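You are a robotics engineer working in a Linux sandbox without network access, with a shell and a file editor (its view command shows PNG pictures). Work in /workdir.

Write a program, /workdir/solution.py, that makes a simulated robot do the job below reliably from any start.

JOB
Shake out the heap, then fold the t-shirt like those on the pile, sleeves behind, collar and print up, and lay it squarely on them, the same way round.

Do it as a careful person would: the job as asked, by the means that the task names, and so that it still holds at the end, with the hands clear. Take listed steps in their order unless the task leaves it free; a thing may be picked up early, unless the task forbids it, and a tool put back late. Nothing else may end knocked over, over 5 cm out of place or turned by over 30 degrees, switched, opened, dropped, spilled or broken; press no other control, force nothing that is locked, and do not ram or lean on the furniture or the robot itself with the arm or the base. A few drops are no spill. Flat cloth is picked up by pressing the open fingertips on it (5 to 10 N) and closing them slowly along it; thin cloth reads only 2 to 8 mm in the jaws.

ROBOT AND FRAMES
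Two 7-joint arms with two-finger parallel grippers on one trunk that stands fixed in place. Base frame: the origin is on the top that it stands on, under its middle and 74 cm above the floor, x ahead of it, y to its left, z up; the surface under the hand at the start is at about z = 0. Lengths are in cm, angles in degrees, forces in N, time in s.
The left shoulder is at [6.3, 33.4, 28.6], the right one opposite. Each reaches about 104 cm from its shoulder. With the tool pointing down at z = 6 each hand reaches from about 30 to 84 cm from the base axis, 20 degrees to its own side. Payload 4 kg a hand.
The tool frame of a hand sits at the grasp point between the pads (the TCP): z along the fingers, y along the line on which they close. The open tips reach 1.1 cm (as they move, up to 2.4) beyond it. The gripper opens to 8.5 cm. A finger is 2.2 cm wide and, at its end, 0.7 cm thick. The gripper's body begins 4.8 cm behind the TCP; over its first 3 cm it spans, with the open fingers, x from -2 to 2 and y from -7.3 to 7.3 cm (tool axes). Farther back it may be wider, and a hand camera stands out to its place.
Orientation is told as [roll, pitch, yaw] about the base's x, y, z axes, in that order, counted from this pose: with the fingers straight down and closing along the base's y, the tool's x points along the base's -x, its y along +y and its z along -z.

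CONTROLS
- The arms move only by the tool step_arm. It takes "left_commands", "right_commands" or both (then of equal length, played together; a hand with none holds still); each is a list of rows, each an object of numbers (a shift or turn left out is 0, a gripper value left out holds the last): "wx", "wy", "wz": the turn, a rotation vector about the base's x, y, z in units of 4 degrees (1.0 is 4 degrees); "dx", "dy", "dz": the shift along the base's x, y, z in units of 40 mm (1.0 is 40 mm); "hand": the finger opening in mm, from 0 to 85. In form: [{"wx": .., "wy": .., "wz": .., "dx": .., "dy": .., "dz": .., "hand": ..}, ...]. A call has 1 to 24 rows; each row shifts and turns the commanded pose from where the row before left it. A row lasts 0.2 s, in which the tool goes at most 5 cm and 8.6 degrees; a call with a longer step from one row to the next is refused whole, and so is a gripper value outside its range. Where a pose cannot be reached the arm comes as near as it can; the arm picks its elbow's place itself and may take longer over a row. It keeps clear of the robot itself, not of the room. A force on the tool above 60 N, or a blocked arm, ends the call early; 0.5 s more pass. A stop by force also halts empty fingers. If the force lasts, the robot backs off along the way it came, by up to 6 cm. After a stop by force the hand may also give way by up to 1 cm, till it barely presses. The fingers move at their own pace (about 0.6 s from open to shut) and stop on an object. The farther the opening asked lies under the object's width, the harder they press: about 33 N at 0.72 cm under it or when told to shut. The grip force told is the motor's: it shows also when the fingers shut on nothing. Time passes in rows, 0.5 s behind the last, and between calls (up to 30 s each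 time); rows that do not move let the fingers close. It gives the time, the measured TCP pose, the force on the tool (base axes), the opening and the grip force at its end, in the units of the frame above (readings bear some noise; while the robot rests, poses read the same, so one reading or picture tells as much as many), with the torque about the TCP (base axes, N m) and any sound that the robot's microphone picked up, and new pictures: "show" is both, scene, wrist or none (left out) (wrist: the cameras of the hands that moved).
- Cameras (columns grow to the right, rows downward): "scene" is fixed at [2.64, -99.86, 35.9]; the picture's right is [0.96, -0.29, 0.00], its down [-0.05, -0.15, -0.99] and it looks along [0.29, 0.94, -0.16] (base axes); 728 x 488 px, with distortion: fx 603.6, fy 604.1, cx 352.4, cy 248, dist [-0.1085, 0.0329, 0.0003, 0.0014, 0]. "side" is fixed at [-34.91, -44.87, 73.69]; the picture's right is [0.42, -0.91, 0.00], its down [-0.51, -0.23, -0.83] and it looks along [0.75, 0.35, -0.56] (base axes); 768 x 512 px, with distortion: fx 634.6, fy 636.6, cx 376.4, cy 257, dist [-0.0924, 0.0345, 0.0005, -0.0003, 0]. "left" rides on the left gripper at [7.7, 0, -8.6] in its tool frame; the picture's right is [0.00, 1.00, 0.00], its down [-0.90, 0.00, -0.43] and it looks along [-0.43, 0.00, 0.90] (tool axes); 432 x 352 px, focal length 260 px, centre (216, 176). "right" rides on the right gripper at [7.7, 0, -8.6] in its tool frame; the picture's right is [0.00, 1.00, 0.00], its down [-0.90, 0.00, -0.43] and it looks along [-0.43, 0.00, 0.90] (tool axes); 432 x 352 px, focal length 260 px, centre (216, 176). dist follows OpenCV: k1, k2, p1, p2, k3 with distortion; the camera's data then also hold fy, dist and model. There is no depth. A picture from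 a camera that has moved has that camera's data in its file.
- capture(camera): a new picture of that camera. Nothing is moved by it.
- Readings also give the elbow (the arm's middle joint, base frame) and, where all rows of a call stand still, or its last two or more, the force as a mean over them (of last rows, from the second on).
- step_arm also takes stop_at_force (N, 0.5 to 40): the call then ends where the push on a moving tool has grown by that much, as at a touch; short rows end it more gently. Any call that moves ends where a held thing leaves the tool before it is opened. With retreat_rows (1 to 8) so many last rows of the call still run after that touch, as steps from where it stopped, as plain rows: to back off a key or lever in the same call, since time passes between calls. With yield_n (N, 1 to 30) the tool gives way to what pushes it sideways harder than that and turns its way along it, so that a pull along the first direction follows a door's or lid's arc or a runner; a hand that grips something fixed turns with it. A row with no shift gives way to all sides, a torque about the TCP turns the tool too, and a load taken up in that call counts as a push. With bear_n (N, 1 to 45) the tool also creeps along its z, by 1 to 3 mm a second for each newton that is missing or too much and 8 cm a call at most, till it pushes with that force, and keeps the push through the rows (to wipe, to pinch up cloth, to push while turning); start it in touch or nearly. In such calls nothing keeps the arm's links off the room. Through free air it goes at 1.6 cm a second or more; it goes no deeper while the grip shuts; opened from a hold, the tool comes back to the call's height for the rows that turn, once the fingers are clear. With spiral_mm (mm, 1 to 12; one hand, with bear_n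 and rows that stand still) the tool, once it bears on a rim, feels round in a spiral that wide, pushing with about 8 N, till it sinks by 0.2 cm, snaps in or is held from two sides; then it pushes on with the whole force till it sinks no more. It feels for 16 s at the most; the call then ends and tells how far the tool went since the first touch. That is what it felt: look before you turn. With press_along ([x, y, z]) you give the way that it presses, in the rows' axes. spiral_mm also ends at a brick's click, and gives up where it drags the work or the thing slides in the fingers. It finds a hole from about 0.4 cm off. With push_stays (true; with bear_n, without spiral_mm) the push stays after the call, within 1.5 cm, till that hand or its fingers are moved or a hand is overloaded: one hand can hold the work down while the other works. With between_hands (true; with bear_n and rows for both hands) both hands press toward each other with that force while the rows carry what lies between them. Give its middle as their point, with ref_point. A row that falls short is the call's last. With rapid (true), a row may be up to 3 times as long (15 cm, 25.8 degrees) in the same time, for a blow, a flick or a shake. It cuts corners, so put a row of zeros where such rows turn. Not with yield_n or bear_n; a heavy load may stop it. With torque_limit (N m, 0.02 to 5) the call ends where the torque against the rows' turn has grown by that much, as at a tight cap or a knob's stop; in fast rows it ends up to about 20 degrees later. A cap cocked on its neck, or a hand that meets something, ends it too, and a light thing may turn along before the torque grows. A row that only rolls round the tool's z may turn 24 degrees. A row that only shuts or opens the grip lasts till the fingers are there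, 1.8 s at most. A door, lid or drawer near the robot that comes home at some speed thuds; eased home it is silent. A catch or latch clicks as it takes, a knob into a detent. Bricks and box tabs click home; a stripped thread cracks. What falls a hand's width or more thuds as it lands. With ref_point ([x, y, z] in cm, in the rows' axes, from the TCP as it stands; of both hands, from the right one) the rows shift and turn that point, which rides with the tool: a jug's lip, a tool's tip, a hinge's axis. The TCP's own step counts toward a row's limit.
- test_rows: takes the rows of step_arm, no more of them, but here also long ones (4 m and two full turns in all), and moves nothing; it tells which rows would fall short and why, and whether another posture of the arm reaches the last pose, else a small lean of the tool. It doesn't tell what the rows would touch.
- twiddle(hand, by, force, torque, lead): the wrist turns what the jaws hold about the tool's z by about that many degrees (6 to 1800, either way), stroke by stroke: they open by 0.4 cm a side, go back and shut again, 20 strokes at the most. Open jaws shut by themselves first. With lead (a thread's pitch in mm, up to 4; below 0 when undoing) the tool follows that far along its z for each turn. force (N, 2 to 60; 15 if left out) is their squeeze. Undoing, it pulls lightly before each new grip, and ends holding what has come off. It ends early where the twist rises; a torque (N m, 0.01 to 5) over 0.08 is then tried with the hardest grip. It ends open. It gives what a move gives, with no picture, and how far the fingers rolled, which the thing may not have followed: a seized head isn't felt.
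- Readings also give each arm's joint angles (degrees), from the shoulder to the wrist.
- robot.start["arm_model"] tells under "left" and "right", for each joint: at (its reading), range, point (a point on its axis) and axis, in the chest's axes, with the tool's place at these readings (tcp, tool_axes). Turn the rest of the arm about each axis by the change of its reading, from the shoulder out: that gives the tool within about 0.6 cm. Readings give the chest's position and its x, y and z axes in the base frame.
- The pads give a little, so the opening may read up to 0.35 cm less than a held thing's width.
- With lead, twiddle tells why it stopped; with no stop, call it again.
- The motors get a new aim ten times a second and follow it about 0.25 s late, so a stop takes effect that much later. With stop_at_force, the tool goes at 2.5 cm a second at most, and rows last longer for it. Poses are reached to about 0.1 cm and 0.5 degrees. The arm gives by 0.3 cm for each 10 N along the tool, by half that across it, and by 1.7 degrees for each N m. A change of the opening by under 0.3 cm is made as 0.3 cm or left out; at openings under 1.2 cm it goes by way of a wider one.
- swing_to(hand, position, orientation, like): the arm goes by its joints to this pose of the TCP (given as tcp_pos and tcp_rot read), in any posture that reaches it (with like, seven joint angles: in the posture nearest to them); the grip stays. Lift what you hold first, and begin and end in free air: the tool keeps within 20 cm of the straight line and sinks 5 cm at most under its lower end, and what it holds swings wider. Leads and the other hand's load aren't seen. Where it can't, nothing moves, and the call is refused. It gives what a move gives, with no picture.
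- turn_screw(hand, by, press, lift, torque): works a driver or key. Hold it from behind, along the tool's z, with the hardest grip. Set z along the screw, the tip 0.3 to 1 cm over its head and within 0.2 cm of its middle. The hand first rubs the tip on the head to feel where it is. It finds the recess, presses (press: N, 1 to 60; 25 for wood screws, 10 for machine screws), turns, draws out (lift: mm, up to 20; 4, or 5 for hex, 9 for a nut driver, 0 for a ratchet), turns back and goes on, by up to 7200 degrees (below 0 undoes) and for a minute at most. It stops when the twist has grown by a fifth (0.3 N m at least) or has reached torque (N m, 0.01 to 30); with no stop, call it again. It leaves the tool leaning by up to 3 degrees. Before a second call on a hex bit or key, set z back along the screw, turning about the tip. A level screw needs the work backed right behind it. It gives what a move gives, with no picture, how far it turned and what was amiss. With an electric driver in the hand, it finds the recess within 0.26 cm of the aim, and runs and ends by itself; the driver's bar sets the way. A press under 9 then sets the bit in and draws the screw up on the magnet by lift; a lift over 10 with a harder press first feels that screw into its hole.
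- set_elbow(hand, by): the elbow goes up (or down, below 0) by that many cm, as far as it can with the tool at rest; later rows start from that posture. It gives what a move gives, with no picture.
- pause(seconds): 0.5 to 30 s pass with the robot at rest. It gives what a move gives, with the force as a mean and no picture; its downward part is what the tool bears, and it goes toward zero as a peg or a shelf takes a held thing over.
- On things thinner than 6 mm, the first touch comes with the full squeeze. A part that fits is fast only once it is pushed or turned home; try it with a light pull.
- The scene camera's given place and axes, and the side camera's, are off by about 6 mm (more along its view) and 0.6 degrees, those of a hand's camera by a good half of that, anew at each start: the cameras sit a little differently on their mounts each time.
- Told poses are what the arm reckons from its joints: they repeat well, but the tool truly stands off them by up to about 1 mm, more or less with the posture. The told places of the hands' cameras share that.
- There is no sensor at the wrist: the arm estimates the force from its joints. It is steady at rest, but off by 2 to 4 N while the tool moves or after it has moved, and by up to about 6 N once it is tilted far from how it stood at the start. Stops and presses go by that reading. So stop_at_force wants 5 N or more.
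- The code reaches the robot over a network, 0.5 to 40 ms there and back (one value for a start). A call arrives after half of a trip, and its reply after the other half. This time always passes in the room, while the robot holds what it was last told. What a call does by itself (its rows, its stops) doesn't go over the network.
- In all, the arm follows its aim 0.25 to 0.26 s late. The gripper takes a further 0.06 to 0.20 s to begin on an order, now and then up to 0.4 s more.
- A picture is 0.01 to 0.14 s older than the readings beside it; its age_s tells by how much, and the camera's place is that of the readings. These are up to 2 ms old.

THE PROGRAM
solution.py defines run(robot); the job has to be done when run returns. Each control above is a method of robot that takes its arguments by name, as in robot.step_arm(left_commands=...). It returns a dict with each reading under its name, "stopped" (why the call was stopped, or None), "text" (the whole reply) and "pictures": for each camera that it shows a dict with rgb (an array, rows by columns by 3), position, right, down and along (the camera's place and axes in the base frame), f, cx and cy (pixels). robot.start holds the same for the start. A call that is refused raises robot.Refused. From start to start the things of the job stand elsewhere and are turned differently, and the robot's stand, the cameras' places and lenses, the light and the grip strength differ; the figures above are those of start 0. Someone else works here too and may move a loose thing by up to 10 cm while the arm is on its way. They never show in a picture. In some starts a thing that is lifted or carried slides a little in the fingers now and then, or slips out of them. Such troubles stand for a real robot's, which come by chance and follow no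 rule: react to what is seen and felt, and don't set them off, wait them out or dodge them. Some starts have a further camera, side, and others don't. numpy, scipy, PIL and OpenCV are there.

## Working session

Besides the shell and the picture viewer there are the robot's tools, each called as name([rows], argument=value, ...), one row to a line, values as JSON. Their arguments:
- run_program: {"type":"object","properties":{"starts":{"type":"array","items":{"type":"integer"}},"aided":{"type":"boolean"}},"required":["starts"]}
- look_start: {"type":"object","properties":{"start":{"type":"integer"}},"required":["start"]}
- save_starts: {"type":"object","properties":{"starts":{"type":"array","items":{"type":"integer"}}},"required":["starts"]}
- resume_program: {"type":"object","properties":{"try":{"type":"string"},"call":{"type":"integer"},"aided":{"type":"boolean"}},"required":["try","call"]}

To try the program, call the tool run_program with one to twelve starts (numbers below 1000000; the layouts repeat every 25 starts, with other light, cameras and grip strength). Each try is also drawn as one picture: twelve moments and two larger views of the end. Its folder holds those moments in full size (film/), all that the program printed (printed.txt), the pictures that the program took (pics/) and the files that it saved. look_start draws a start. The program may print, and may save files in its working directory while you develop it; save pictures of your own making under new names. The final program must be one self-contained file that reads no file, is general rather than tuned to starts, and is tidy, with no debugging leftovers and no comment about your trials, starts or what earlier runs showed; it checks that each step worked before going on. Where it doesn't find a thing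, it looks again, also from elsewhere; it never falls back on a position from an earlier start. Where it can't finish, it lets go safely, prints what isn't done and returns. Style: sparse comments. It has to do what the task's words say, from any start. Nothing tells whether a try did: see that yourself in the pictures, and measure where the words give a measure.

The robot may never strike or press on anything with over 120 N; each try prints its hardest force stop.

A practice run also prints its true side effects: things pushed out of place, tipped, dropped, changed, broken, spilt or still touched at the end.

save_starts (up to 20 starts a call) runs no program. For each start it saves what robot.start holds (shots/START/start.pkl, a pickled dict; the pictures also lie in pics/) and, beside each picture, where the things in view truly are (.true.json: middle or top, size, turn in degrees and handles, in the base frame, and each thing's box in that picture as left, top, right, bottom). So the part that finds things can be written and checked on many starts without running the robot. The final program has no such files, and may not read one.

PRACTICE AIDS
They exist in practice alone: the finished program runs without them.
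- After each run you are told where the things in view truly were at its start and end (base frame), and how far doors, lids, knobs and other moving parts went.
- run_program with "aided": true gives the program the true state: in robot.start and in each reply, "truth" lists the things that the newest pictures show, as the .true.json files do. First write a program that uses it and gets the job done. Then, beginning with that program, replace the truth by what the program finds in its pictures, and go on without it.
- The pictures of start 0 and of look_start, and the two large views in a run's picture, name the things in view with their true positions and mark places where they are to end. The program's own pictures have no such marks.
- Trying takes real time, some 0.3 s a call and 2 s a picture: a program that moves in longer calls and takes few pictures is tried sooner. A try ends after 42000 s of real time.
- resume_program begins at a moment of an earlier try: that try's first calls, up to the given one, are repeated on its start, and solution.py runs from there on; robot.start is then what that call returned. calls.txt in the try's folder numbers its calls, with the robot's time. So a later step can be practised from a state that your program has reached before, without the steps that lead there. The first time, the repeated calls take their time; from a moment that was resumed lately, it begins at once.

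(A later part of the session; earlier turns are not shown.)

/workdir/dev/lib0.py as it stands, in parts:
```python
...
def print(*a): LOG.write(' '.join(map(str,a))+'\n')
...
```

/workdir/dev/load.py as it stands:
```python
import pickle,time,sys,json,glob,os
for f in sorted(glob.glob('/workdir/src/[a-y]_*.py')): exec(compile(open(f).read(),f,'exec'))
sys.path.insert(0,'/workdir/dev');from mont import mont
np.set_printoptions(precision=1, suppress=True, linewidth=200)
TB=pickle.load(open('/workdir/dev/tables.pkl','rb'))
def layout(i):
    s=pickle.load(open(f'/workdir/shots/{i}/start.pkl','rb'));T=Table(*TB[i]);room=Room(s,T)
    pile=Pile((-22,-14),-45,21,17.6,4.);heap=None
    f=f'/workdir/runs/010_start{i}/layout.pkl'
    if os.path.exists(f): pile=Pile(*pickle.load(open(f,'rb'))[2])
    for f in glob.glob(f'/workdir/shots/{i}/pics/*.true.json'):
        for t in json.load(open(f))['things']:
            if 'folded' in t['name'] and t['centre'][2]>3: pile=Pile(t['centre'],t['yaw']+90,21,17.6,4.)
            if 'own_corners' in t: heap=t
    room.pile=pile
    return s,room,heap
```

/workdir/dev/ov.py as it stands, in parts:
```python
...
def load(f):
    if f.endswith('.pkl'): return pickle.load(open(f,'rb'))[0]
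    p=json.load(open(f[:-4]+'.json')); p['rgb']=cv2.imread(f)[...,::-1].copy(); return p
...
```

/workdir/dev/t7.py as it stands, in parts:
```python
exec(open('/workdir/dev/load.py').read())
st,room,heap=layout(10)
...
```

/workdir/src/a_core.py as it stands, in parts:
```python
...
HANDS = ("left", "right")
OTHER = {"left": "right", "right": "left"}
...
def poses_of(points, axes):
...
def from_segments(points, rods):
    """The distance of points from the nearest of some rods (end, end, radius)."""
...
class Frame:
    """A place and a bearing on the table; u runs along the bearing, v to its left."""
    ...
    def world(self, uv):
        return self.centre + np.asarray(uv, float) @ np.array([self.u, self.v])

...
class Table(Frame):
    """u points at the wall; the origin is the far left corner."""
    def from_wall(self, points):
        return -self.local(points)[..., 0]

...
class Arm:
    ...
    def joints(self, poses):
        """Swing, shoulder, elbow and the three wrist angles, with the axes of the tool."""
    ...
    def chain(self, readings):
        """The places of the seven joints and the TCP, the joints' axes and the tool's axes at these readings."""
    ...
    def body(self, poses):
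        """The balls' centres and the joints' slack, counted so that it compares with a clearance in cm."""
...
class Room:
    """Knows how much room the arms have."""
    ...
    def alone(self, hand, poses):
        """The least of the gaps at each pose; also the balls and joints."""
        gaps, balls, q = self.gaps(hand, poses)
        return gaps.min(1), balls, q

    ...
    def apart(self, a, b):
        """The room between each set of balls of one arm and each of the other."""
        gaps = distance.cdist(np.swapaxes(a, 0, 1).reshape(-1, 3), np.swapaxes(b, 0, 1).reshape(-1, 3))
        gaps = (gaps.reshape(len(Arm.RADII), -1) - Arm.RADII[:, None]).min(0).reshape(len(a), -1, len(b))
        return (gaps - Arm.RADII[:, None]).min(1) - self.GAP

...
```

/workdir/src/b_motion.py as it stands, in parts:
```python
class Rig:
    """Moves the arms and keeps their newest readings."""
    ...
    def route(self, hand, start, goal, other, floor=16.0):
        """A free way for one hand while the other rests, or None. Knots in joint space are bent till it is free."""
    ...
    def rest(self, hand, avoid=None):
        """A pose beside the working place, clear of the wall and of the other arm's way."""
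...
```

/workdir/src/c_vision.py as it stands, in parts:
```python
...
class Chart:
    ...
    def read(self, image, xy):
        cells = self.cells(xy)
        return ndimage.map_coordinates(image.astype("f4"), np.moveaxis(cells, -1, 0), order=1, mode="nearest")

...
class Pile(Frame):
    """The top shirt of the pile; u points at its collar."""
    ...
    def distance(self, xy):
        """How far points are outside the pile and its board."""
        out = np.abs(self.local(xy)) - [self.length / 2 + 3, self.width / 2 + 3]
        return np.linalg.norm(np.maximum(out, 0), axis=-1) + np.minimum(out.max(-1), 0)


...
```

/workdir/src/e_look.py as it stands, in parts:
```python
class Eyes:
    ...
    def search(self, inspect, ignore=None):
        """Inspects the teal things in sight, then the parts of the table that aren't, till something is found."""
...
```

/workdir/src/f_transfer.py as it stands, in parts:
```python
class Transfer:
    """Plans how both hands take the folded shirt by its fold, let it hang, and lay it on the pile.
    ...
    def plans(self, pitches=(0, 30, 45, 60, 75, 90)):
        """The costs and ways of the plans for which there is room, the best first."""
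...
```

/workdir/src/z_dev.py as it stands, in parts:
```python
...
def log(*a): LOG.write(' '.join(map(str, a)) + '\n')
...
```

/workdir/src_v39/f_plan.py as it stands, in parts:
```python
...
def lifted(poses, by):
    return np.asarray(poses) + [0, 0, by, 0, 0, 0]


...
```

View /workdir/dev/a.png

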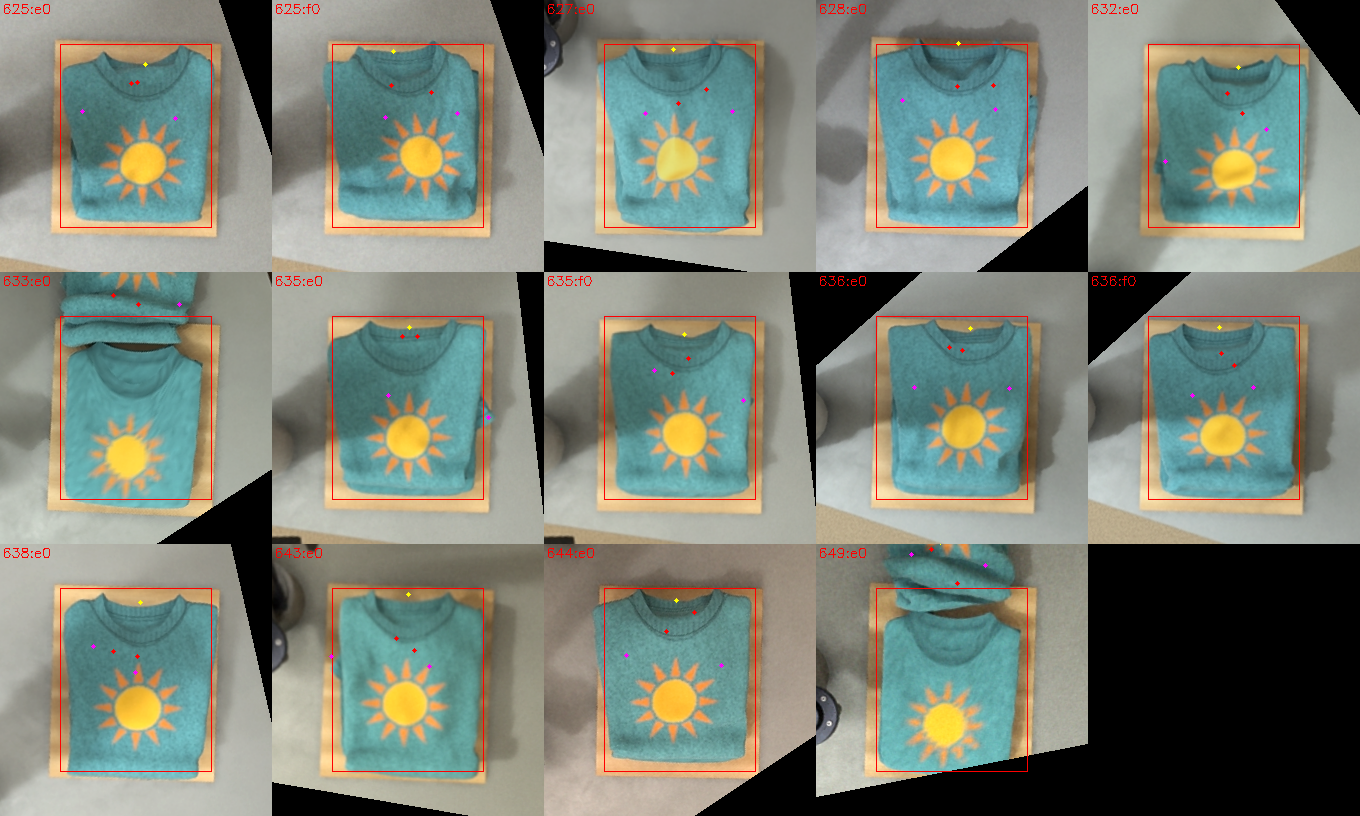

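```bash
cd /workdir; for n in 633 649 636; do echo == $n; grep -m1 TABLE runs/041_start$n/log.txt;  grep -m1 -B9 -A4 "TROUBLE the left hand fell" runs/041_start$n/log.txt | sed -E 's/ F\[[^]]*\]//g' | cut -c1-330; done; echo; sed -n 10,26p runs/041_start627/log.txt | cut -c1-330; echo; grep -B3 -A3 "^#351" runs/041_start632/log.txt | cut -c1-400;  grep -B2 -A1 "^#403" runs/041_start644/log.txt | cut -c1-400
```

```text
== 633
TABLE [87.2 10.5] -46.0
MOVE stack {'l': ([47.9, 13.9, 2.6, 31.3], [-18.6, -7.2, 7.3]), 'r': ([35.7, 6.1, 2.7, -147.3], [-32.5, -12.3, 8.2])}
#157 test_rows  stack>g>can_follow
CAN True
#158 [3409s t=331.4] step_arm/3 step>stack>pinch  l [48.0, 13.9, 2.9] w4.6/1.8 q[23, 48, 11, 93, -25, 53, -29] | r [35.7, 6.2, 2.8] w4.56/0.2 q[56, 42, 2, 106, 4, 24, 155]
#159 [3500s t=333.9] step_arm/3 step>stack>pinch  l [48.2, 13.8, 3.2] w0.68/25.8 q[23, 48, 11, 93, -25, 54, -29] | r [35.8, 6.2, 2.9] w0.64/20.5 q[56, 42, 3, 106, 4, 24, 155]
#160 [3586s t=336.6] step_arm/7 step>stack>carry  l [48.6, 9.4, 23.8] w0.68/25.9 q[29, 34, 14, 75, -19, 82, -44] | r [36.5, 1.4, 23.9] w0.64/19.9 q[52, 18, 1, 98, 6, 55, 158]
#161 [3762s t=342.2] step_arm/20 step>stack>carry  l [-8.6, -25.6, 28.0] w0.64/25.7 q[101, 28, 1, 78, -8, 55, -126] | r [-21.6, -32.2, 28.0] w0.6/19.5 q[137, 14, -37, 103, -3, 82, 34]
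#162 [3789s t=343.2] pause/0 step>stack>settle  
#163 [3833s t=344.8] step_arm/13 step>stack>carry  l [-9.1, -25.1, 27.4] w0.64/25.2 q[101, 28, 0, 78, -9, 55, -125] | r [-22.8, -30.6, 26.6] w0.6/20.1 q[147, 13, -24, 103, -4, 80, 38]
TROUBLE the left hand fell short < follow<carry<stack
#164 [3857s t=345.8] pause/0 run>let_go>settle  
#165 [4103s t=354.6] step_arm/11 run>run>let_go  l [-9.1, -25.1, 6.7] w0.64/25.5 q[99, 44, -3, 94, -12, 25, -118] | r [-22.8, -30.6, 6.0] w0.6/19.4 q[153, 35, -19, 120, 3, 41, 35]
#166 [4126s t=355.7] step_arm/1 run>run>let_go  l [-9.1, -25.1, 6.7] w3.56/0.1 q[99, 44, -3, 94, -12, 25, -118] | r [-22.8, -30.6, 6.0] w3.52/0.0 q[153, 35, -19, 120, 3, 41, 35]
#167 [4145s t=356.8] step_arm/3 run>run>let_go  l [-9.0, -25.1, 16.4] w3.56/0.1 q[100, 35, 0, 89, -11, 38, -121] | r [-22.8, -30.6, 15.6] w3.52/0.1 q[150, 23, -22, 115, -1, 58, 37]
== 649
TABLE [88.2 10.1] -45.5
MOVE stack {'l': ([46.5, 13.8, 2.5, -155.1], [-17.9, -4.0, 7.9]), 'r': ([33.2, 6.8, 2.6, -152.7], [-31.7, -10.2, 8.7])}
#261 test_rows  stack>g>can_follow
CAN True
#262 [5261s t=572.7] step_arm/3 step>stack>pinch  l [46.6, 13.7, 2.8] w4.55/1.0 q[18, 48, 2, 92, -17, 54, 150] | r [33.2, 6.8, 2.7] w4.51/0.6 q[71, 41, 14, 114, -2, 13, 148]
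#263 [5315s t=574.2] step_arm/3 step>stack>pinch  l [46.7, 13.7, 3.0] w0.67/42.8 q[18, 48, 2, 92, -17, 54, 150] | r [33.3, 6.8, 2.8] w0.55/43.0 q[71, 40, 14, 114, -2, 13, 148]
#264 [5394s t=576.9] step_arm/7 step>stack>carry  l [46.8, 9.1, 23.9] w0.63/42.8 q[23, 34, 2, 74, -15, 85, 136] | r [33.5, 1.7, 23.9] w0.52/42.5 q[74, 13, 20, 108, 7, 45, 148]
#265 [5543s t=582.0] step_arm/17 step>stack>carry  l [-4.2, -19.9, 28.6] w0.63/42.3 q[84, 27, -10, 79, -16, 67, 61] | r [-17.3, -27.3, 28.6] w0.52/43.2 q[123, 9, -50, 107, 6, 84, 39]
#266 [5569s t=583.0] pause/0 step>stack>settle  
#267 [5627s t=585.2] step_arm/14 step>stack>carry  l [-4.5, -19.5, 28.3] w0.63/43.0 q[84, 27, -10, 79, -16, 67, 60] | r [-18.7, -25.9, 27.3] w0.52/42.5 q[158, 8, -10, 107, 3, 80, 46]
TROUBLE the left hand fell short < follow<carry<stack
#268 [5660s t=586.2] pause/0 run>let_go>settle  
#269 [5938s t=595.3] step_arm/11 run>run>let_go  l [-4.5, -19.6, 7.0] w0.63/42.8 q[82, 44, -13, 96, -18, 36, 71] | r [-18.7, -25.9, 6.0] w0.52/42.4 q[159, 31, -11, 126, 12, 38, 35]
#270 [5991s t=597.2] step_arm/1 run>run>let_go  l [-4.6, -19.6, 7.0] w3.55/0.1 q[82, 44, -13, 96, -18, 36, 71] | r [-18.7, -25.9, 6.0] w3.51/0.1 q[159, 31, -11, 126, 12, 38, 35]
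#271 [6021s t=598.3] step_arm/3 run>run>let_go  l [-4.5, -19.5, 16.6] w3.55/0.1 q[83, 34, -11, 91, -18, 49, 66] | r [-18.7, -25.8, 15.5] w3.51/0.1 q[154, 18, -15, 120, 8, 57, 40]
== 636
TABLE [74. 38.] 0.0
CAN True
#150 [2651s t=317.0] step_arm/3 step>stack>pinch  l [35.8, 4.8, 2.9] w4.55/1.5 q[65, 37, 14, 128, 59, 7, -107] | r [50.7, 4.2, 2.6] w4.55/0.8 q[34, 62, -1, 59, -8, 71, -34]
#151 [2743s t=319.5] step_arm/3 step>stack>pinch  l [35.8, 4.8, 3.1] w0.6/26.2 q[65, 37, 15, 128, 59, 7, -107] | r [50.8, 4.4, 2.8] w0.53/43.4 q[35, 62, -1, 58, -8, 71, -34]
#152 [2829s t=322.2] step_arm/7 step>stack>carry  l [35.2, 8.3, 23.9] w0.6/25.6 q[40, 6, -13, 119, 23, 44, -63] | r [50.3, 6.9, 23.8] w0.53/43.9 q[35, 51, -2, 42, -10, 96, -40]
#153 [2968s t=327.3] step_arm/19 step>stack>carry  l [28.8, -41.3, 27.4] w0.53/43.7 q[61, 57, -34, 32, 20, 71, -6] | r [32.9, -55.8, 27.5] w0.53/43.9 q[-24, 17, 28, 96, -12, 81, -18]
#154 [2995s t=328.4] pause/0 step>stack>settle  
#155 [3115s t=332.0] step_arm/15 step>stack>carry  l [7.5, -49.8, 7.5] w0.53/43.6 q[64, 88, -59, 23, 6, 61, 44] | r [9.6, -64.2, 7.7] w0.48/44.0 q[-44, 36, 33, 119, -2, 43, 0]
#156 [3197s t=334.2] step_arm/1 step>stack>release  l [7.4, -49.8, 8.0] w3.52/0.1 q[64, 88, -59, 23, 6, 61, 44] | r [9.6, -64.2, 7.9] w3.52/0.1 q[-44, 36, 33, 119, -2, 44, 0]
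#157 [3225s t=335.5] step_arm/3 step>stack>release  l [7.1, -49.5, 16.3] w3.52/0.1 q[64, 81, -58, 22, 5, 66, 37] | r [9.6, -64.0, 17.5] w3.52/0.1 q[-40, 24, 38, 113, 4, 60, -2]
TROUBLE the left hand fell short < follow<release<stack
#158 [3226s t=336.5] pause/0 run>let_go>settle  
#159 [3228s t=339.1] step_arm/10 look_from>bring>travel  r [19.2, -49.5, 35.7] w8.51/0.0 q[-18, -30, 16, 119, 12, 74, 1]
#160 [3229s t=341.5] swing_to/7 bring>travel>raise_elbow  r [19.3, -49.5, 35.6] w8.51/0.0 q[-56, -27, 0, 119, -2, 72, 25]
#161 [3232s t=345.6] step_arm/14 look_from>bring>travel  l [39.2, -2.5, 19.4] w8.51/0.0 q[1, 38, -44, 96, -5, 50, -5]

#9 [21s t=16.9] pause/0 look_at>look_from>settle  
#10 capture left look_from>view>picture
#11 capture left search>view>picture
#12 capture right search>view>picture
#13 [26s t=21.3] step_arm/16 look_from>bring>travel  r [4.2, -19.2, 33.8] F[-0.1, 0.8, 0.3] w8.52/0.1 q[58, -21, -48, 115, 6, 90, -22]
#14 [29s t=24.8] step_arm/15 look_from>bring>travel  r [-26.2, -5.8, 37.9] F[0.4, -0.5, -1.6] w8.52/0.1 q[6, -43, -87, 69, -31, 105, -75]
#15 [33s t=28.8] swing_to/7 bring>travel>raise_elbow stopped (right hand): the arm was blocked (forearm on something outside); the commanded pose is now the measured one r [-20.4, -14.6, 50.8] F[0.2, 0.6, 0.9] w8.52/0.0 q[51, -23, -61, 74, -17, 102, -90]
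#16 [35s t=32.2] step_arm/13 look_from>bring>travel  l [25.0, 52.2, 30.0] F[-0.6, -1.0, -0.5] w8.52/0.1 q[-37, -4, 8, 112, 0, 72, 0]
#17 [36s t=33.2] pause/0 look_at>look_from>settle  
#18 capture right look_from>view>picture
#19 [39s t=35.1] step_arm/5 look_from>bring>travel  r [-29.2, -11.7, 38.6] F[0.3, -0.1, -0.3] w8.52/0.0 q[11, -39, -88, 70, -35, 109, -111]
#20 [42s t=39.0] swing_to/7 bring>travel>raise_elbow stopped (right hand): the arm was blocked (forearm on something outside); the commanded pose is now the measured one r [-24.2, -18.2, 50.4] F[0.4, 1.2, 0.0] w8.52/0.1 q[52, -22, -64, 73, -24, 103, -123]
#21 [42s t=40.0] pause/0 look_at>look_from>settle  
#22 capture right look_from>view>picture
#23 [45s t=42.0] step_arm/6 look_from>bring>travel  r [-28.4, -4.7, 33.2] F[0.4, -0.4, -0.9] w8.52/0.0 q[-15, -43, -114, 60, -32, 113, -81]
#24 [50s t=49.5] swing_to/7 bring>travel>raise_elbow  r [-28.4, -4.8, 33.1] F[-0.2, -0.3, -1.0] w8.52/0.1 q[138, 32, -2, 61, -1, 104, -110]
#25 [51s t=50.5] pause/0 look_at>look_from>settle  

MOVE hem {'r': ([13.8, 15.0, 2.7, 14.5], [51.5, -20.4, 3.0]), 'l': ([37.6, 21.2, 2.7, -165.5], [58.2, 4.8, 3.0])}
#349 [6228s t=664.0] step_arm/3 unfold>lay_by_hem>pinch  l [37.5, 21.2, 2.7] F[1.6, 0.8, 1.2] w3.48/0.1 q[11, 35, -12, 127, 20, 20, 125] | r [13.8, 15.0, 2.7] F[-0.3, -1.0, -0.2] w3.56/0.3 q[79, 45, -2, 98, 3, 38, -68]
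#350 [6258s t=665.7] step_arm/3 unfold>lay_by_hem>pinch  l [37.6, 21.1, 2.7] F[0.2, -0.6, 6.8] w0.28/43.9 q[11, 35, -12, 127, 20, 20, 125] | r [13.9, 15.1, 2.7] F[-0.9, -2.5, 6.5] w0.36/43.6 q[80, 45, -2, 98, 3, 37, -69]
#351 [6330s t=669.4] step_arm/14 unfold>lay_by_hem>carry stopped in row 14 (left hand): the arm was blocked; the commanded pose is now the measured one l [13.8, 16.8, 46.4] F[-0.4, 1.0, 1.4] w0.28/44.1 q[-5, -36, 0, 108, -34, 103, 102] | r [7.0, -8.6, 46.4] F[0.8, -0.6, -0.3] w0.32/43.8 q[94, -7, -26, 93, 29, 104, -41]
#352 [6350s t=670.4] pause/0 lay_by_hem>carry>settle  
TROUBLE stopped in row 14 (left hand): the arm was blocked; the commanded pose is now the measured one < follow<carry<lay_by_hem<unfold<fold
#353 [6370s t=671.4] pause/0 run>let_go>settle  
#401 [7250s t=770.5] step_arm/3 unfold>lay_by_hem>pinch  l [51.3, -8.1, 2.7] F[1.3, 1.0, -1.6] w3.48/0.0 q[37, 58, -10, 67, 10, 56, 115] | r [26.8, -15.4, 2.8] F[0.8, -1.8, 3.2] w3.48/0.8 q[33, 32, -9, 138, 24, 11, -47]
#402 [7363s t=776.5] step_arm/3 unfold>lay_by_hem>pinch  l [51.5, -8.2, 2.5] F[1.9, 1.5, 7.7] w0.68/5.4 q[37, 58, -10, 67, 10, 56, 115] | r [26.8, -15.3, 2.8] F[0.4, -0.5, 7.3] w0.08/23.7 q[33, 31, -9, 139, 24, 11, -47]
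#403 [7412s t=779.5] step_arm/11 unfold>lay_by_hem>carry stopped in row 11 (right hand): the held thing left the tool; the commanded pose is now the measured one l [51.1, -17.1, 46.4] F[0.6, 1.6, -1.9] w0.6/4.3 q[40, 29, -16, 50, 10, 68, 112] | r [24.9, -24.2, 46.7] F[-0.3, -1.3, 0.0] w0.0/18.9 q[7, -21, 18, 102, -27, 97, 21]
#404 [7427s t=780.5] pause/0 lay_by_hem>carry>settle  
```

```bash
cd /workdir; cat > dev/t8.py <<'EOF'
exec(open('/workdir/dev/load.py').read())
def setup(n):
    st,room,heap=layout(n%25)
    l=[x for x in open(f'/workdir/runs/041_start{n}/log.txt') if x.startswith('TABLE')][0].replace('[',' ').replace(']',' ').split()
    room.table=Table((float(l[1]),float(l[2])),float(l[3]));return room
def show(room,h,q):
    p,ax,tool=room.arms[h].chain(q);pose_=poses_of(p[-1:],tool[None]);b,_,qq=room.arms[h].body(pose_)
    print(h,q,'elbow',p[3],'model',b[0,3],'wrist',p[5],'tcp',p[-1],'wall e/w',room.table.from_wall(p[[3,5]]),'modelq',qq[0]);return p
def seg(p): return np.vstack([np.linspace(p[i],p[j],12) for i,j in ((1,3),(3,5),(5,7))])
r=setup(627)
for q in ([58,-21,-48,115,6,90,-22],[6,-43,-87,69,-31,105,-75],[51,-23,-61,74,-17,102,-90],[52,-22,-64,73,-24,103,-123]): p=show(r,'right',q);print('  mast',from_segments(seg(p),Room.FIXED).min())
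r=setup(632);a=show(r,'left',[-5,-36,0,108,-34,103,102]);b=show(r,'right',[94,-7,-26,93,29,104,-41]);print(distance.cdist(seg(a),seg(b)).min(),from_segments(seg(a),Room.FIXED).min())
for n,L,R in ((633,[101,28,1,78,-8,55,-126],[137,14,-37,103,-3,82,34]),(633,[101,28,0,78,-9,55,-125],[147,13,-24,103,-4,80,38]),(649,[84,27,-10,79,-16,67,61],[123,9,-50,107,6,84,39]),(649,[84,27,-10,79,-16,67,60],[158,8,-10,107,3,80,46])):
    r=setup(n);a=show(r,'left',L);b=show(r,'right',R);D=distance.cdist(seg(a),seg(b));print(n,'apart',D.min(),np.unravel_index(D.argmin(),D.shape),'mast',from_segments(seg(a),Room.FIXED).min(),from_segments(seg(a),Room.FIXED).argmin())
EOF
python3 dev/t8.py
```

```text
right [58, -21, -48, 115, 6, 90, -22] elbow [ -1.6 -46.6  67.7] model [ 11.6 -39.5  69.8] wrist [ -8.2 -16.4  61.9] tcp [  4.  -19.2  33.6] wall e/w [17.3 43.5] modelq [130.5 -11.7 116.2 -14.   95.   50.5]
  mast 15.009899
right [6, -43, -87, 69, -31, 105, -75] elbow [-22.9 -37.2  58.9] model [ -6.3 -25.4  68.1] wrist [-33.   -8.8  67.8] tcp [-26.2  -5.5  37.7] wall e/w [38.9 66.3] modelq [148.1  20.1  70.5 -11.9  96.9 117.9]
  mast 16.982304
right [51, -23, -61, 74, -17, 102, -90] elbow [ -4.  -46.7  67.1] model [  8.7 -34.1  70.5] wrist [-18.8 -22.5  80.6] tcp [-20.  -14.7  50.6] wall e/w [18.9 46.5] modelq [156.9  -3.9  75.3 -12.6 100.3 125.4]
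  mast 15.592903
right [52, -22, -64, 73, -24, 103, -123] elbow [ -3.3 -46.4  67.4] model [  8.  -33.8  70.6] wrist [-19.8 -23.1  80.6] tcp [-24.4 -18.3  50.4] wall e/w [18.7 46.8] modelq [159.   -3.   74.4  -5.4  97.2 156.1]
  mast 19.293694
left [-5, -36, 0, 108, -34, 103, 102] elbow [-18.7  31.4  62.6] model [-18.7  31.4  62.6] wrist [11.1 33.3 72.3] tcp [13.7 16.6 46.4] wall e/w [45.5 23.2] modelq [  3.7 -36.  108.  -33.8 102.3 100.9]
right [94, -7, -26, 93, 29, 104, -41] elbow [  7.  -38.4  70.3] model [  8.9 -37.1  70.3] wrist [ -9.3 -11.5  72. ] tcp [ 7.5 -8.7 46.2] wall e/w [77.2 69.5] modelq [125.5  -6.8  93.8 -31.1 106.7  45.9]
26.115907915399983 25.587765
left [101, 28, 1, 78, -8, 55, -126] elbow [ 2.8 13.5 65.7] model [ 2.4 13.6 65.7] wrist [ -3.1 -16.2  57.1] tcp [ -8.2 -25.6  28. ] wall e/w [60.8 43.6] modelq [-100.5   28.    78.    -7.3   54.9 -126.6]
right [137, 14, -37, 103, -3, 82, 34] elbow [ -0.7 -25.8  69.5] model [ -1.6 -31.3  69.9] wrist [-29.5 -24.9  56.8] tcp [-21.6 -31.8  27.7] wall e/w [34.9 55.6] modelq [167.2  10.7 104.    9.3  83.  -42.9]
633 apart 12.316581142520112 (np.int64(26), np.int64(7)) mast 10.185496 18
left [101, 28, 0, 78, -9, 55, -125] elbow [ 2.8 13.5 65.7] model [ 2.2 13.6 65.7] wrist [ -3.6 -16.   57.1] tcp [ -9.5 -25.3  28.1] wall e/w [60.8 44. ] modelq [-101.2   28.    78.    -8.9   55.  -125.2]
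right [147, 13, -24, 103, -4, 80, 38] elbow [ -1.4 -27.5  69.6] model [ -2.1 -31.1  69.8] wrist [-29.8 -24.6  56.5] tcp [-22.8 -30.7  27. ] wall e/w [34.2 56. ] modelq [166.8  11.4 103.6   8.2  80.6 -43.5]
633 apart 13.4448390373196 (np.int64(26), np.int64(7)) mast 9.90263 18
left [84, 27, -10, 79, -16, 67, 61] elbow [ 8.5 14.2 66.1] model [ 5.9 14.3 66.3] wrist [  5.7 -16.   57.7] tcp [ -4.7 -19.7  28.8] wall e/w [58.7 39.2] modelq [-90.4  26.4  79.3 -21.1  68.2  64.7]
right [123, 9, -50, 107, 6, 84, 39] elbow [  3.3 -27.5  70.2] model [  2.5 -32.2  70.5] wrist [-25.7 -25.9  58.2] tcp [-16.9 -27.3  28.5] wall e/w [32.7 54.2] modelq [167.3   4.8 108.2  -0.9  83.6 -46.6]
649 apart 12.96328308821667 (np.int64(26), np.int64(7)) mast 17.244802 32
left [84, 27, -10, 79, -16, 67, 60] elbow [ 8.5 14.2 66.1] model [ 5.9 14.3 66.3] wrist [  5.7 -16.   57.7] tcp [ -4.7 -19.7  28.8] wall e/w [58.7 39.2] modelq [-90.4  26.4  79.3 -21.1  68.2  63.7]
right [158, 8, -10, 107, 3, 80, 46] elbow [  0.9 -30.3  70.3] model [  0.6 -31.7  70.3] wrist [-27.2 -25.3  57. ] tcp [-19.3 -26.1  27.1] wall e/w [32.4 55.6] modelq [167.    7.6 107.3  -1.9  79.9 -47.4]
649 apart 14.280886461831289 (np.int64(28), np.int64(5)) mast 17.244816 32
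```

```bash
cd /workdir; grep -m2 -A26 "^HALVED" runs/041_start626/log.txt | sed -E 's/ F\[[^]]*\]//g' | grep -v "capture\|pause" | cut -c1-200 | head -20
cat > dev/t9.py <<'EOF'
exec(open('/workdir/dev/t8.py').read().split("r=setup(627)")[0])
import re
room=setup(626);st=layout(1)[0]
L=open('/workdir/runs/041_start626/log.txt').read()
p=pickle.load(open('/workdir/runs/041_start626/pile.pkl','rb'));pile=room.pile=Pile(p['centre'],p['angle'],p['length'],p['width'],p['top'])
m=re.search(r'HALVED True \(array\(\[\s*([-\d.]+)\s*,\s*([-\d.]+)\s*\]\), (-?\d+)',L);box=Frame((float(m[1]),float(m[2])),float(m[3]))
grips=box.world([(-9.3,6.5),(-9.3,-6.5)]);T=Transfer(room,grips,Frame(pile.world((-9.1,0)),pile.angle),pile.top)
class R:
    def __init__(s,st): s.start=st
rig=Rig(R(st),room)
for c,w in T.plans():
    H={h:lifted(x[0],10) for h,x in w.items()}
    print(round(c),{h:(room.alone(h,H[h])[0].round(1),room.arms[h].joints(H[h])[0][0].round()) for h in H},'apart',room.apart(*[room.alone(h,H[h])[1] for h in HANDS]))
    for a in HANDS:
        b=OTHER[a];r1=rig.route(a,rig.rest(a),H[a],rig.rest(b));r2=rig.route(b,rig.rest(b),H[b],H[a]);print('   first',a,r1 is not None,r2 is not None)
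EOF
python3 dev/t9.py
```

```text
HALVED True (array([ 45.4, -12.3]), -52) [22.  17.  97.2] [-3.2 -0.1]
#106 [1613s t=218.0] step_arm/9 look_from>bring>travel  r [33.4, -37.3, 37.9] w8.52/0.1 q[71, 15, 94, 93, 175, -97, 53]
#109 [1617s t=221.1] step_arm/3 find_pile>pile_at>beside  r [38.9, -46.7, 37.9] w8.52/0.0 q[36, 26, 82, 82, 167, -99, 74]
#112 [1621s t=224.5] step_arm/5 find_pile>pile_at>beside  r [28.0, -27.9, 37.8] w8.52/0.1 q[93, 30, 119, 99, 165, -105, 58]
PILE [ 28.3 -39.8] [39.4 22.3 18.5  4.8]
#115 [1625s t=227.7] step_arm/3 look_from>bring>travel  r [38.2, -30.8, 35.0] w8.52/0.1 q[64, 38, 91, 85, 165, -103, 72]
#116 [1636s t=241.9] swing_to/7 bring>travel>raise_elbow  r [38.2, -30.8, 35.0] w8.52/0.0 q[17, 17, 3, 84, 12, 102, -150]
#119 [1641s t=246.7] step_arm/15 look_from>bring>travel  r [30.6, -44.0, 38.0] w8.52/0.1 q[-12, -6, 11, 99, 1, 88, -1]
#120 [1644s t=250.4] step_arm/12 look_from>bring>travel  l [21.6, -26.7, 35.4] w8.52/0.1 q[73, 29, -5, 63, 5, 70, -4]
#123 [1648s t=253.8] step_arm/4 look_from>bring>travel  r [18.2, -41.5, 35.9] w8.52/0.1 q[-23, -35, 6, 119, 3, 82, -18]
#124 [1649s t=255.2] swing_to/7 bring>travel>raise_elbow  r [18.2, -41.5, 35.9] w8.52/0.0 q[-39, -34, 1, 119, -2, 82, -5]
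#125 [1653s t=258.9] step_arm/12 look_from>bring>travel  l [30.5, 21.4, 29.9] w8.52/0.1 q[36, -4, 11, 112, 0, 72, 0]
#128 [1656s t=262.1] step_arm/3 look_from>bring>travel  r [31.1, -44.4, 35.9] w8.52/0.0 q[-33, -15, -6, 111, -2, 71, -2]
--
HALVED True (array([ 45.5, -13.1]), -52) [22.1 17.  96.9] [-3.2 -0.1]
#135 [1693s t=287.0] step_arm/8 look_from>bring>travel  r [23.0, -37.3, 37.8] w8.52/0.1 q[-29, -30, -8, 114, -3, 82, -8]
#136 [1695s t=288.8] swing_to/7 bring>travel>raise_elbow  r [23.0, -37.3, 37.9] w8.52/0.0 q[-6, -30, 0, 114, 5, 82, -24]
#139 [1698s t=291.8] step_arm/3 find_pile>pile_at>beside  r [28.4, -27.8, 37.8] w8.52/0.1 q[-7, -20, -20, 109, 2, 79, -43]
#142 [1702s t=295.1] step_arm/5 find_pile>pile_at>beside  r [17.5, -46.7, 37.8] w8.52/0.1 q[-4, -35, 20, 115, 13, 85, -7]
PILE [ 27.8 -40.1] [38.6 22.4 18.5  4.7]
20 {'left': (array([3.8]), array([-34.,  41.,  83., -12.,  60., -64.])), 'right': (array([-5.5]), array([  40.,   17.,  129.,   -1.,   21., -177.]))} apart [[1.5]]
   first left True False
   first right False True
24 {'left': (array([0.9]), array([-31.,  42.,  82., -17.,  63., 120.])), 'right': (array([-0.8]), array([  42.,   16.,  131.,   -5.,   19., -169.]))} apart [[0.6]]
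   first left True True
   first right True True
25 {'left': (array([0.8]), array([-31.,  42.,  82., -18.,  64., 121.])), 'right': (array([-1.7]), array([  41.,   16.,  131.,   -4.,   19., -171.]))} apart [[0.6]]
   first left True True
   first right True True
25 {'left': (array([1.6]), array([-32.,  42.,  82., -16.,  63., -60.])), 'right': (array([6.1]), array([ 41.,  15., 133.,  -3.,  15.,   6.]))} apart [[0.9]]
   first left True True
   first right True True
27 {'left': (array([0.8]), array([-31.,  42.,  82., -18.,  64., 121.])), 'right': (array([-2.2]), array([  41.,   16.,  130.,   -4.,   19., -172.]))} apart [[0.6]]
   first left True False
   first right False True
39 {'left': (array([0.5]), array([-31.,  45.,  77., -17.,  69., 129.])), 'right': (array([3.7]), array([ 45.,  15., 137., -35.,  10.,  49.]))} apart [[0.1]]
   first left True True
   first right True True
46 {'left': (array([0.3]), array([-30.,  43.,  81., -18.,  65., 122.])), 'right': (array([3.6]), array([ 41.,  15., 137., -10.,   8.,  13.]))} apart [[-0.3]]
   first left True True
   first right True True
47 {'left': (array([0.3]), array([-30.,  43.,  81., -18.,  65., 122.])), 'right': (array([3.6]), array([ 41.,  15., 137., -10.,   8.,  13.]))} apart [[-0.3]]
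   first left True True
   first right True True
49 {'left': (array([0.3]), array([-30.,  43.,  81., -18.,  65., 122.])), 'right': (array([3.6]), array([ 41.,  15., 137., -10.,   8.,  13.]))} apart [[-0.3]]
   first left True True
   first right True True
57 {'left': (array([0.3]), array([-30.,  42.,  82., -19.,  64., 120.])), 'right': (array([3.6]), array([ 42.,  15., 137., -12.,   8.,  16.]))} apart [[-0.3]]
   first left True True
   first right True True
64 {'left': (array([0.3]), array([-30.,  42.,  83., -19.,  63., 119.])), 'right': (array([3.6]), array([ 42.,  15., 137., -18.,   8.,  25.]))} apart [[-0.3]]
   first left True True
   first right True True
203 {'left': (array([0.6]), array([-30.,  42.,  82., -18.,  63., -60.])), 'right': (array([-6.1]), array([  40.,   17.,  129.,   -1.,   22., -178.]))} apart [[2.9]]
   first left True False
   first right False True
```

```bash
cd /workdir; cat > dev/t10.py <<'EOF'
import glob,re,numpy as np,sys
n=0;big=[]
for f in sorted(sum([glob.glob(f'/workdir/runs/{int(r):03d}_start*/log.txt') for r in sys.argv[1:]],[])):
    last={};t0=0;fl={'l':0,'r':0}
    for l in open(f):
        m=re.match(r'#(\d+) \[\d+s t=([\d.]+)\] (\w+)/\d+ (\S+)',l)
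        if not m: continue
        for h,p,q in re.findall(r'([lr]) (\[[^]]*\]) F\[[^]]*\] w\S+ q(\[[^]]*\])',l):
            q=np.array(eval(q))
            if m[3]=='swing_to' and h in last:
                n+=1;d=np.abs(q-last[h]).max()
                if d>75: print(f.split('/')[-2],m[1],h,p,last[h],'->',q,round(float(m[2])-t0,1))
            if abs(q[4])>100 and not fl[h]: print('  FLIP',f.split('/')[-2],m[1],m[4],h,p,last.get(h),q)
            fl[h]=abs(q[4])>100;last[h]=q
        t0=float(m[2])
print(n)
EOF
python3 dev/t10.py 39 41 | cut -c1-200; python3 - <<'EOF'
import pickle
s=pickle.load(open('/workdir/shots/0/start.pkl','rb'));print(s['arm_model']['right']['range'])
EOF
```

```text
039_start601 53 r [25.2, -52.0, 30.1] [ 49 -28  65 113  25  80 -37] -> [-42  -4   3 112   1  72  -1] 4.9
039_start602 6 r [-16.5, -13.7, 37.9] [ 50 -26 -49 104 -30  86  52] -> [130 -12  -4 105  -5  74  17] 4.3
039_start609 213 r [30.9, 4.8, 12.4] [109  38  63 120 -45  30   1] -> [ 67  26   0 118  34  26 -76] 4.9
039_start609 240 r [-14.0, -13.7, 34.9] [ 41 -31 -46 111 -35  87  67] -> [125 -14  -3 112  -7  70  23] 4.4
  FLIP 039_start610 143 step>stack>release r [31.6, -11.0, 13.8] [ 29  32 -20 140 -70 -15  73] [   6   17  -45  133 -140  -27  142]
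039_start610 145 r [38.4, -15.1, 37.6] [ -46   24 -104   96 -150  -79  150] -> [19 -2 -9 97  0 71  2] 12.1
039_start622 7 r [-16.9, -13.6, 38.6] [ 41 -21 -64  96 -24  92  75] -> [129  -5  -6  97  -5  84  46] 4.7
039_start622 96 l [25.0, 52.1, 30.0] [ 35 -17  64 113  15  75 -21] -> [-42  -4   3 112   0  72   0] 4.3
041_start625 110 l [25.1, 52.1, 30.0] [-120   -8  -65  110   -8   73   13] -> [-44  -4   1 112   0  72   0] 4.0
041_start625 301 l [25.3, 52.1, 30.2] [ 50 -28  66 113  25  80 -37] -> [-42  -4   2 111   0  73  -1] 5.6
041_start625 480 l [25.0, 52.0, 30.0] [-141  -22  -69  110  -21   79   33] -> [-47  -4  -1 112   0  72   0] 4.9
  FLIP 041_start626 93 fold_collar>turn_over>carry r [47.5, -23.9, 4.2] [ 77  35   4 130  34   0 137] [ 21  52  43 105 118 -72 122]
041_start626 116 r [38.2, -30.8, 35.0] [  64   38   91   85  165 -103   72] -> [  17   17    3   84   12  102 -150] 14.2
041_start627 24 r [-28.4, -4.8, 33.1] [ -15  -43 -114   60  -32  113  -81] -> [ 138   32   -2   61   -1  104 -110] 7.5
041_start627 68 l [37.5, 17.8, 40.2] [-43  28 -83  81   6  93  82] -> [  6  10  -2  83 -20  97 110] 4.3
041_start627 484 l [37.5, 17.6, 40.1] [-43  27 -83  82   6  92  82] -> [  6   9  -3  83 -19  96 110] 4.3
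041_start632 150 l [31.6, 24.6, 30.0] [102 -20  66 113  18  76 -24] -> [ 22  -4   4 112   0  72   1] 5.2
041_start632 340 r [28.5, -0.9, 40.8] [ -71   -6 -122   86    0   79  -22] -> [ 57   3  -4  87   8  80 -32] 6.5
041_start632 358 l [31.6, 24.7, 30.0] [-68 -12 -70 110 -12  74  20] -> [ 15  -4  -3 112   0  72   1] 4.5
041_start632 372 r [25.1, -52.0, 30.0] [ 38 -19  64 114  18  75 -24] -> [-42  -4   3 112   0  72   0] 5.1
041_start636 135 r [9.4, -49.7, 35.6] [  6 -42  49 111  14  96  97] -> [-92 -11   4 110 -10  94 157] 5.1
041_start636 192 r [19.7, -57.2, 37.9] [-173  -32  -75   90  -18  103 -112] -> [ -54    4    0   91    6   97 -156] 6.0
041_start638 113 r [25.1, -52.1, 30.0] [ 44 -23  66 113  21  77 -30] -> [-42  -4   4 112   0  72   0] 4.7
041_start643 219 r [-13.1, -14.2, 35.8] [ 39 -41 -42 110 -35  90  25] -> [135 -15  -5 111   4  72 -36] 5.0
041_start643 490 r [-13.2, -14.2, 36.0] [ 61 -29 -43 110 -23  79   4] -> [137 -15  -3 111   4  72 -36] 4.0
041_start644 6 r [-16.2, -15.2, 38.7] [ 47 -21 -59  98 -24  92  74] -> [132  -7  -4  99  -5  84  45] 4.4
041_start644 26 r [31.6, -24.7, 38.0] [101 -21  58 100  18  91 -27] -> [20 -6  1 99  0 87 -1] 4.4
041_start644 100 l [25.1, 52.0, 30.0] [ 36 -17  65 113  16  75 -22] -> [-40  -4   5 112   0  72   0] 5.0
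041_start644 123 r [-15.1, -21.3, 37.8] [ 67 -34 -35 110 -29  91  49] -> [147 -20  -2 110  -1  76   2] 4.3
041_start644 201 r [-22.0, -15.6, 37.5] [ 35 -21 -84  90 -21  92   1] -> [144   2  -4  92   0  86 -28] 5.7
041_start649 8 r [-15.0, -14.1, 37.9] [ 51 -27 -45 105 -30  87  56] -> [128 -14  -4 106  -6  75  19] 4.1
252
[[-175.0, 175.0], [-126.0, 126.0], [-175.0, 175.0], [2.0, 145.0], [-175.0, 175.0], [-117.0, 117.0], [-175.0, 175.0]]
```

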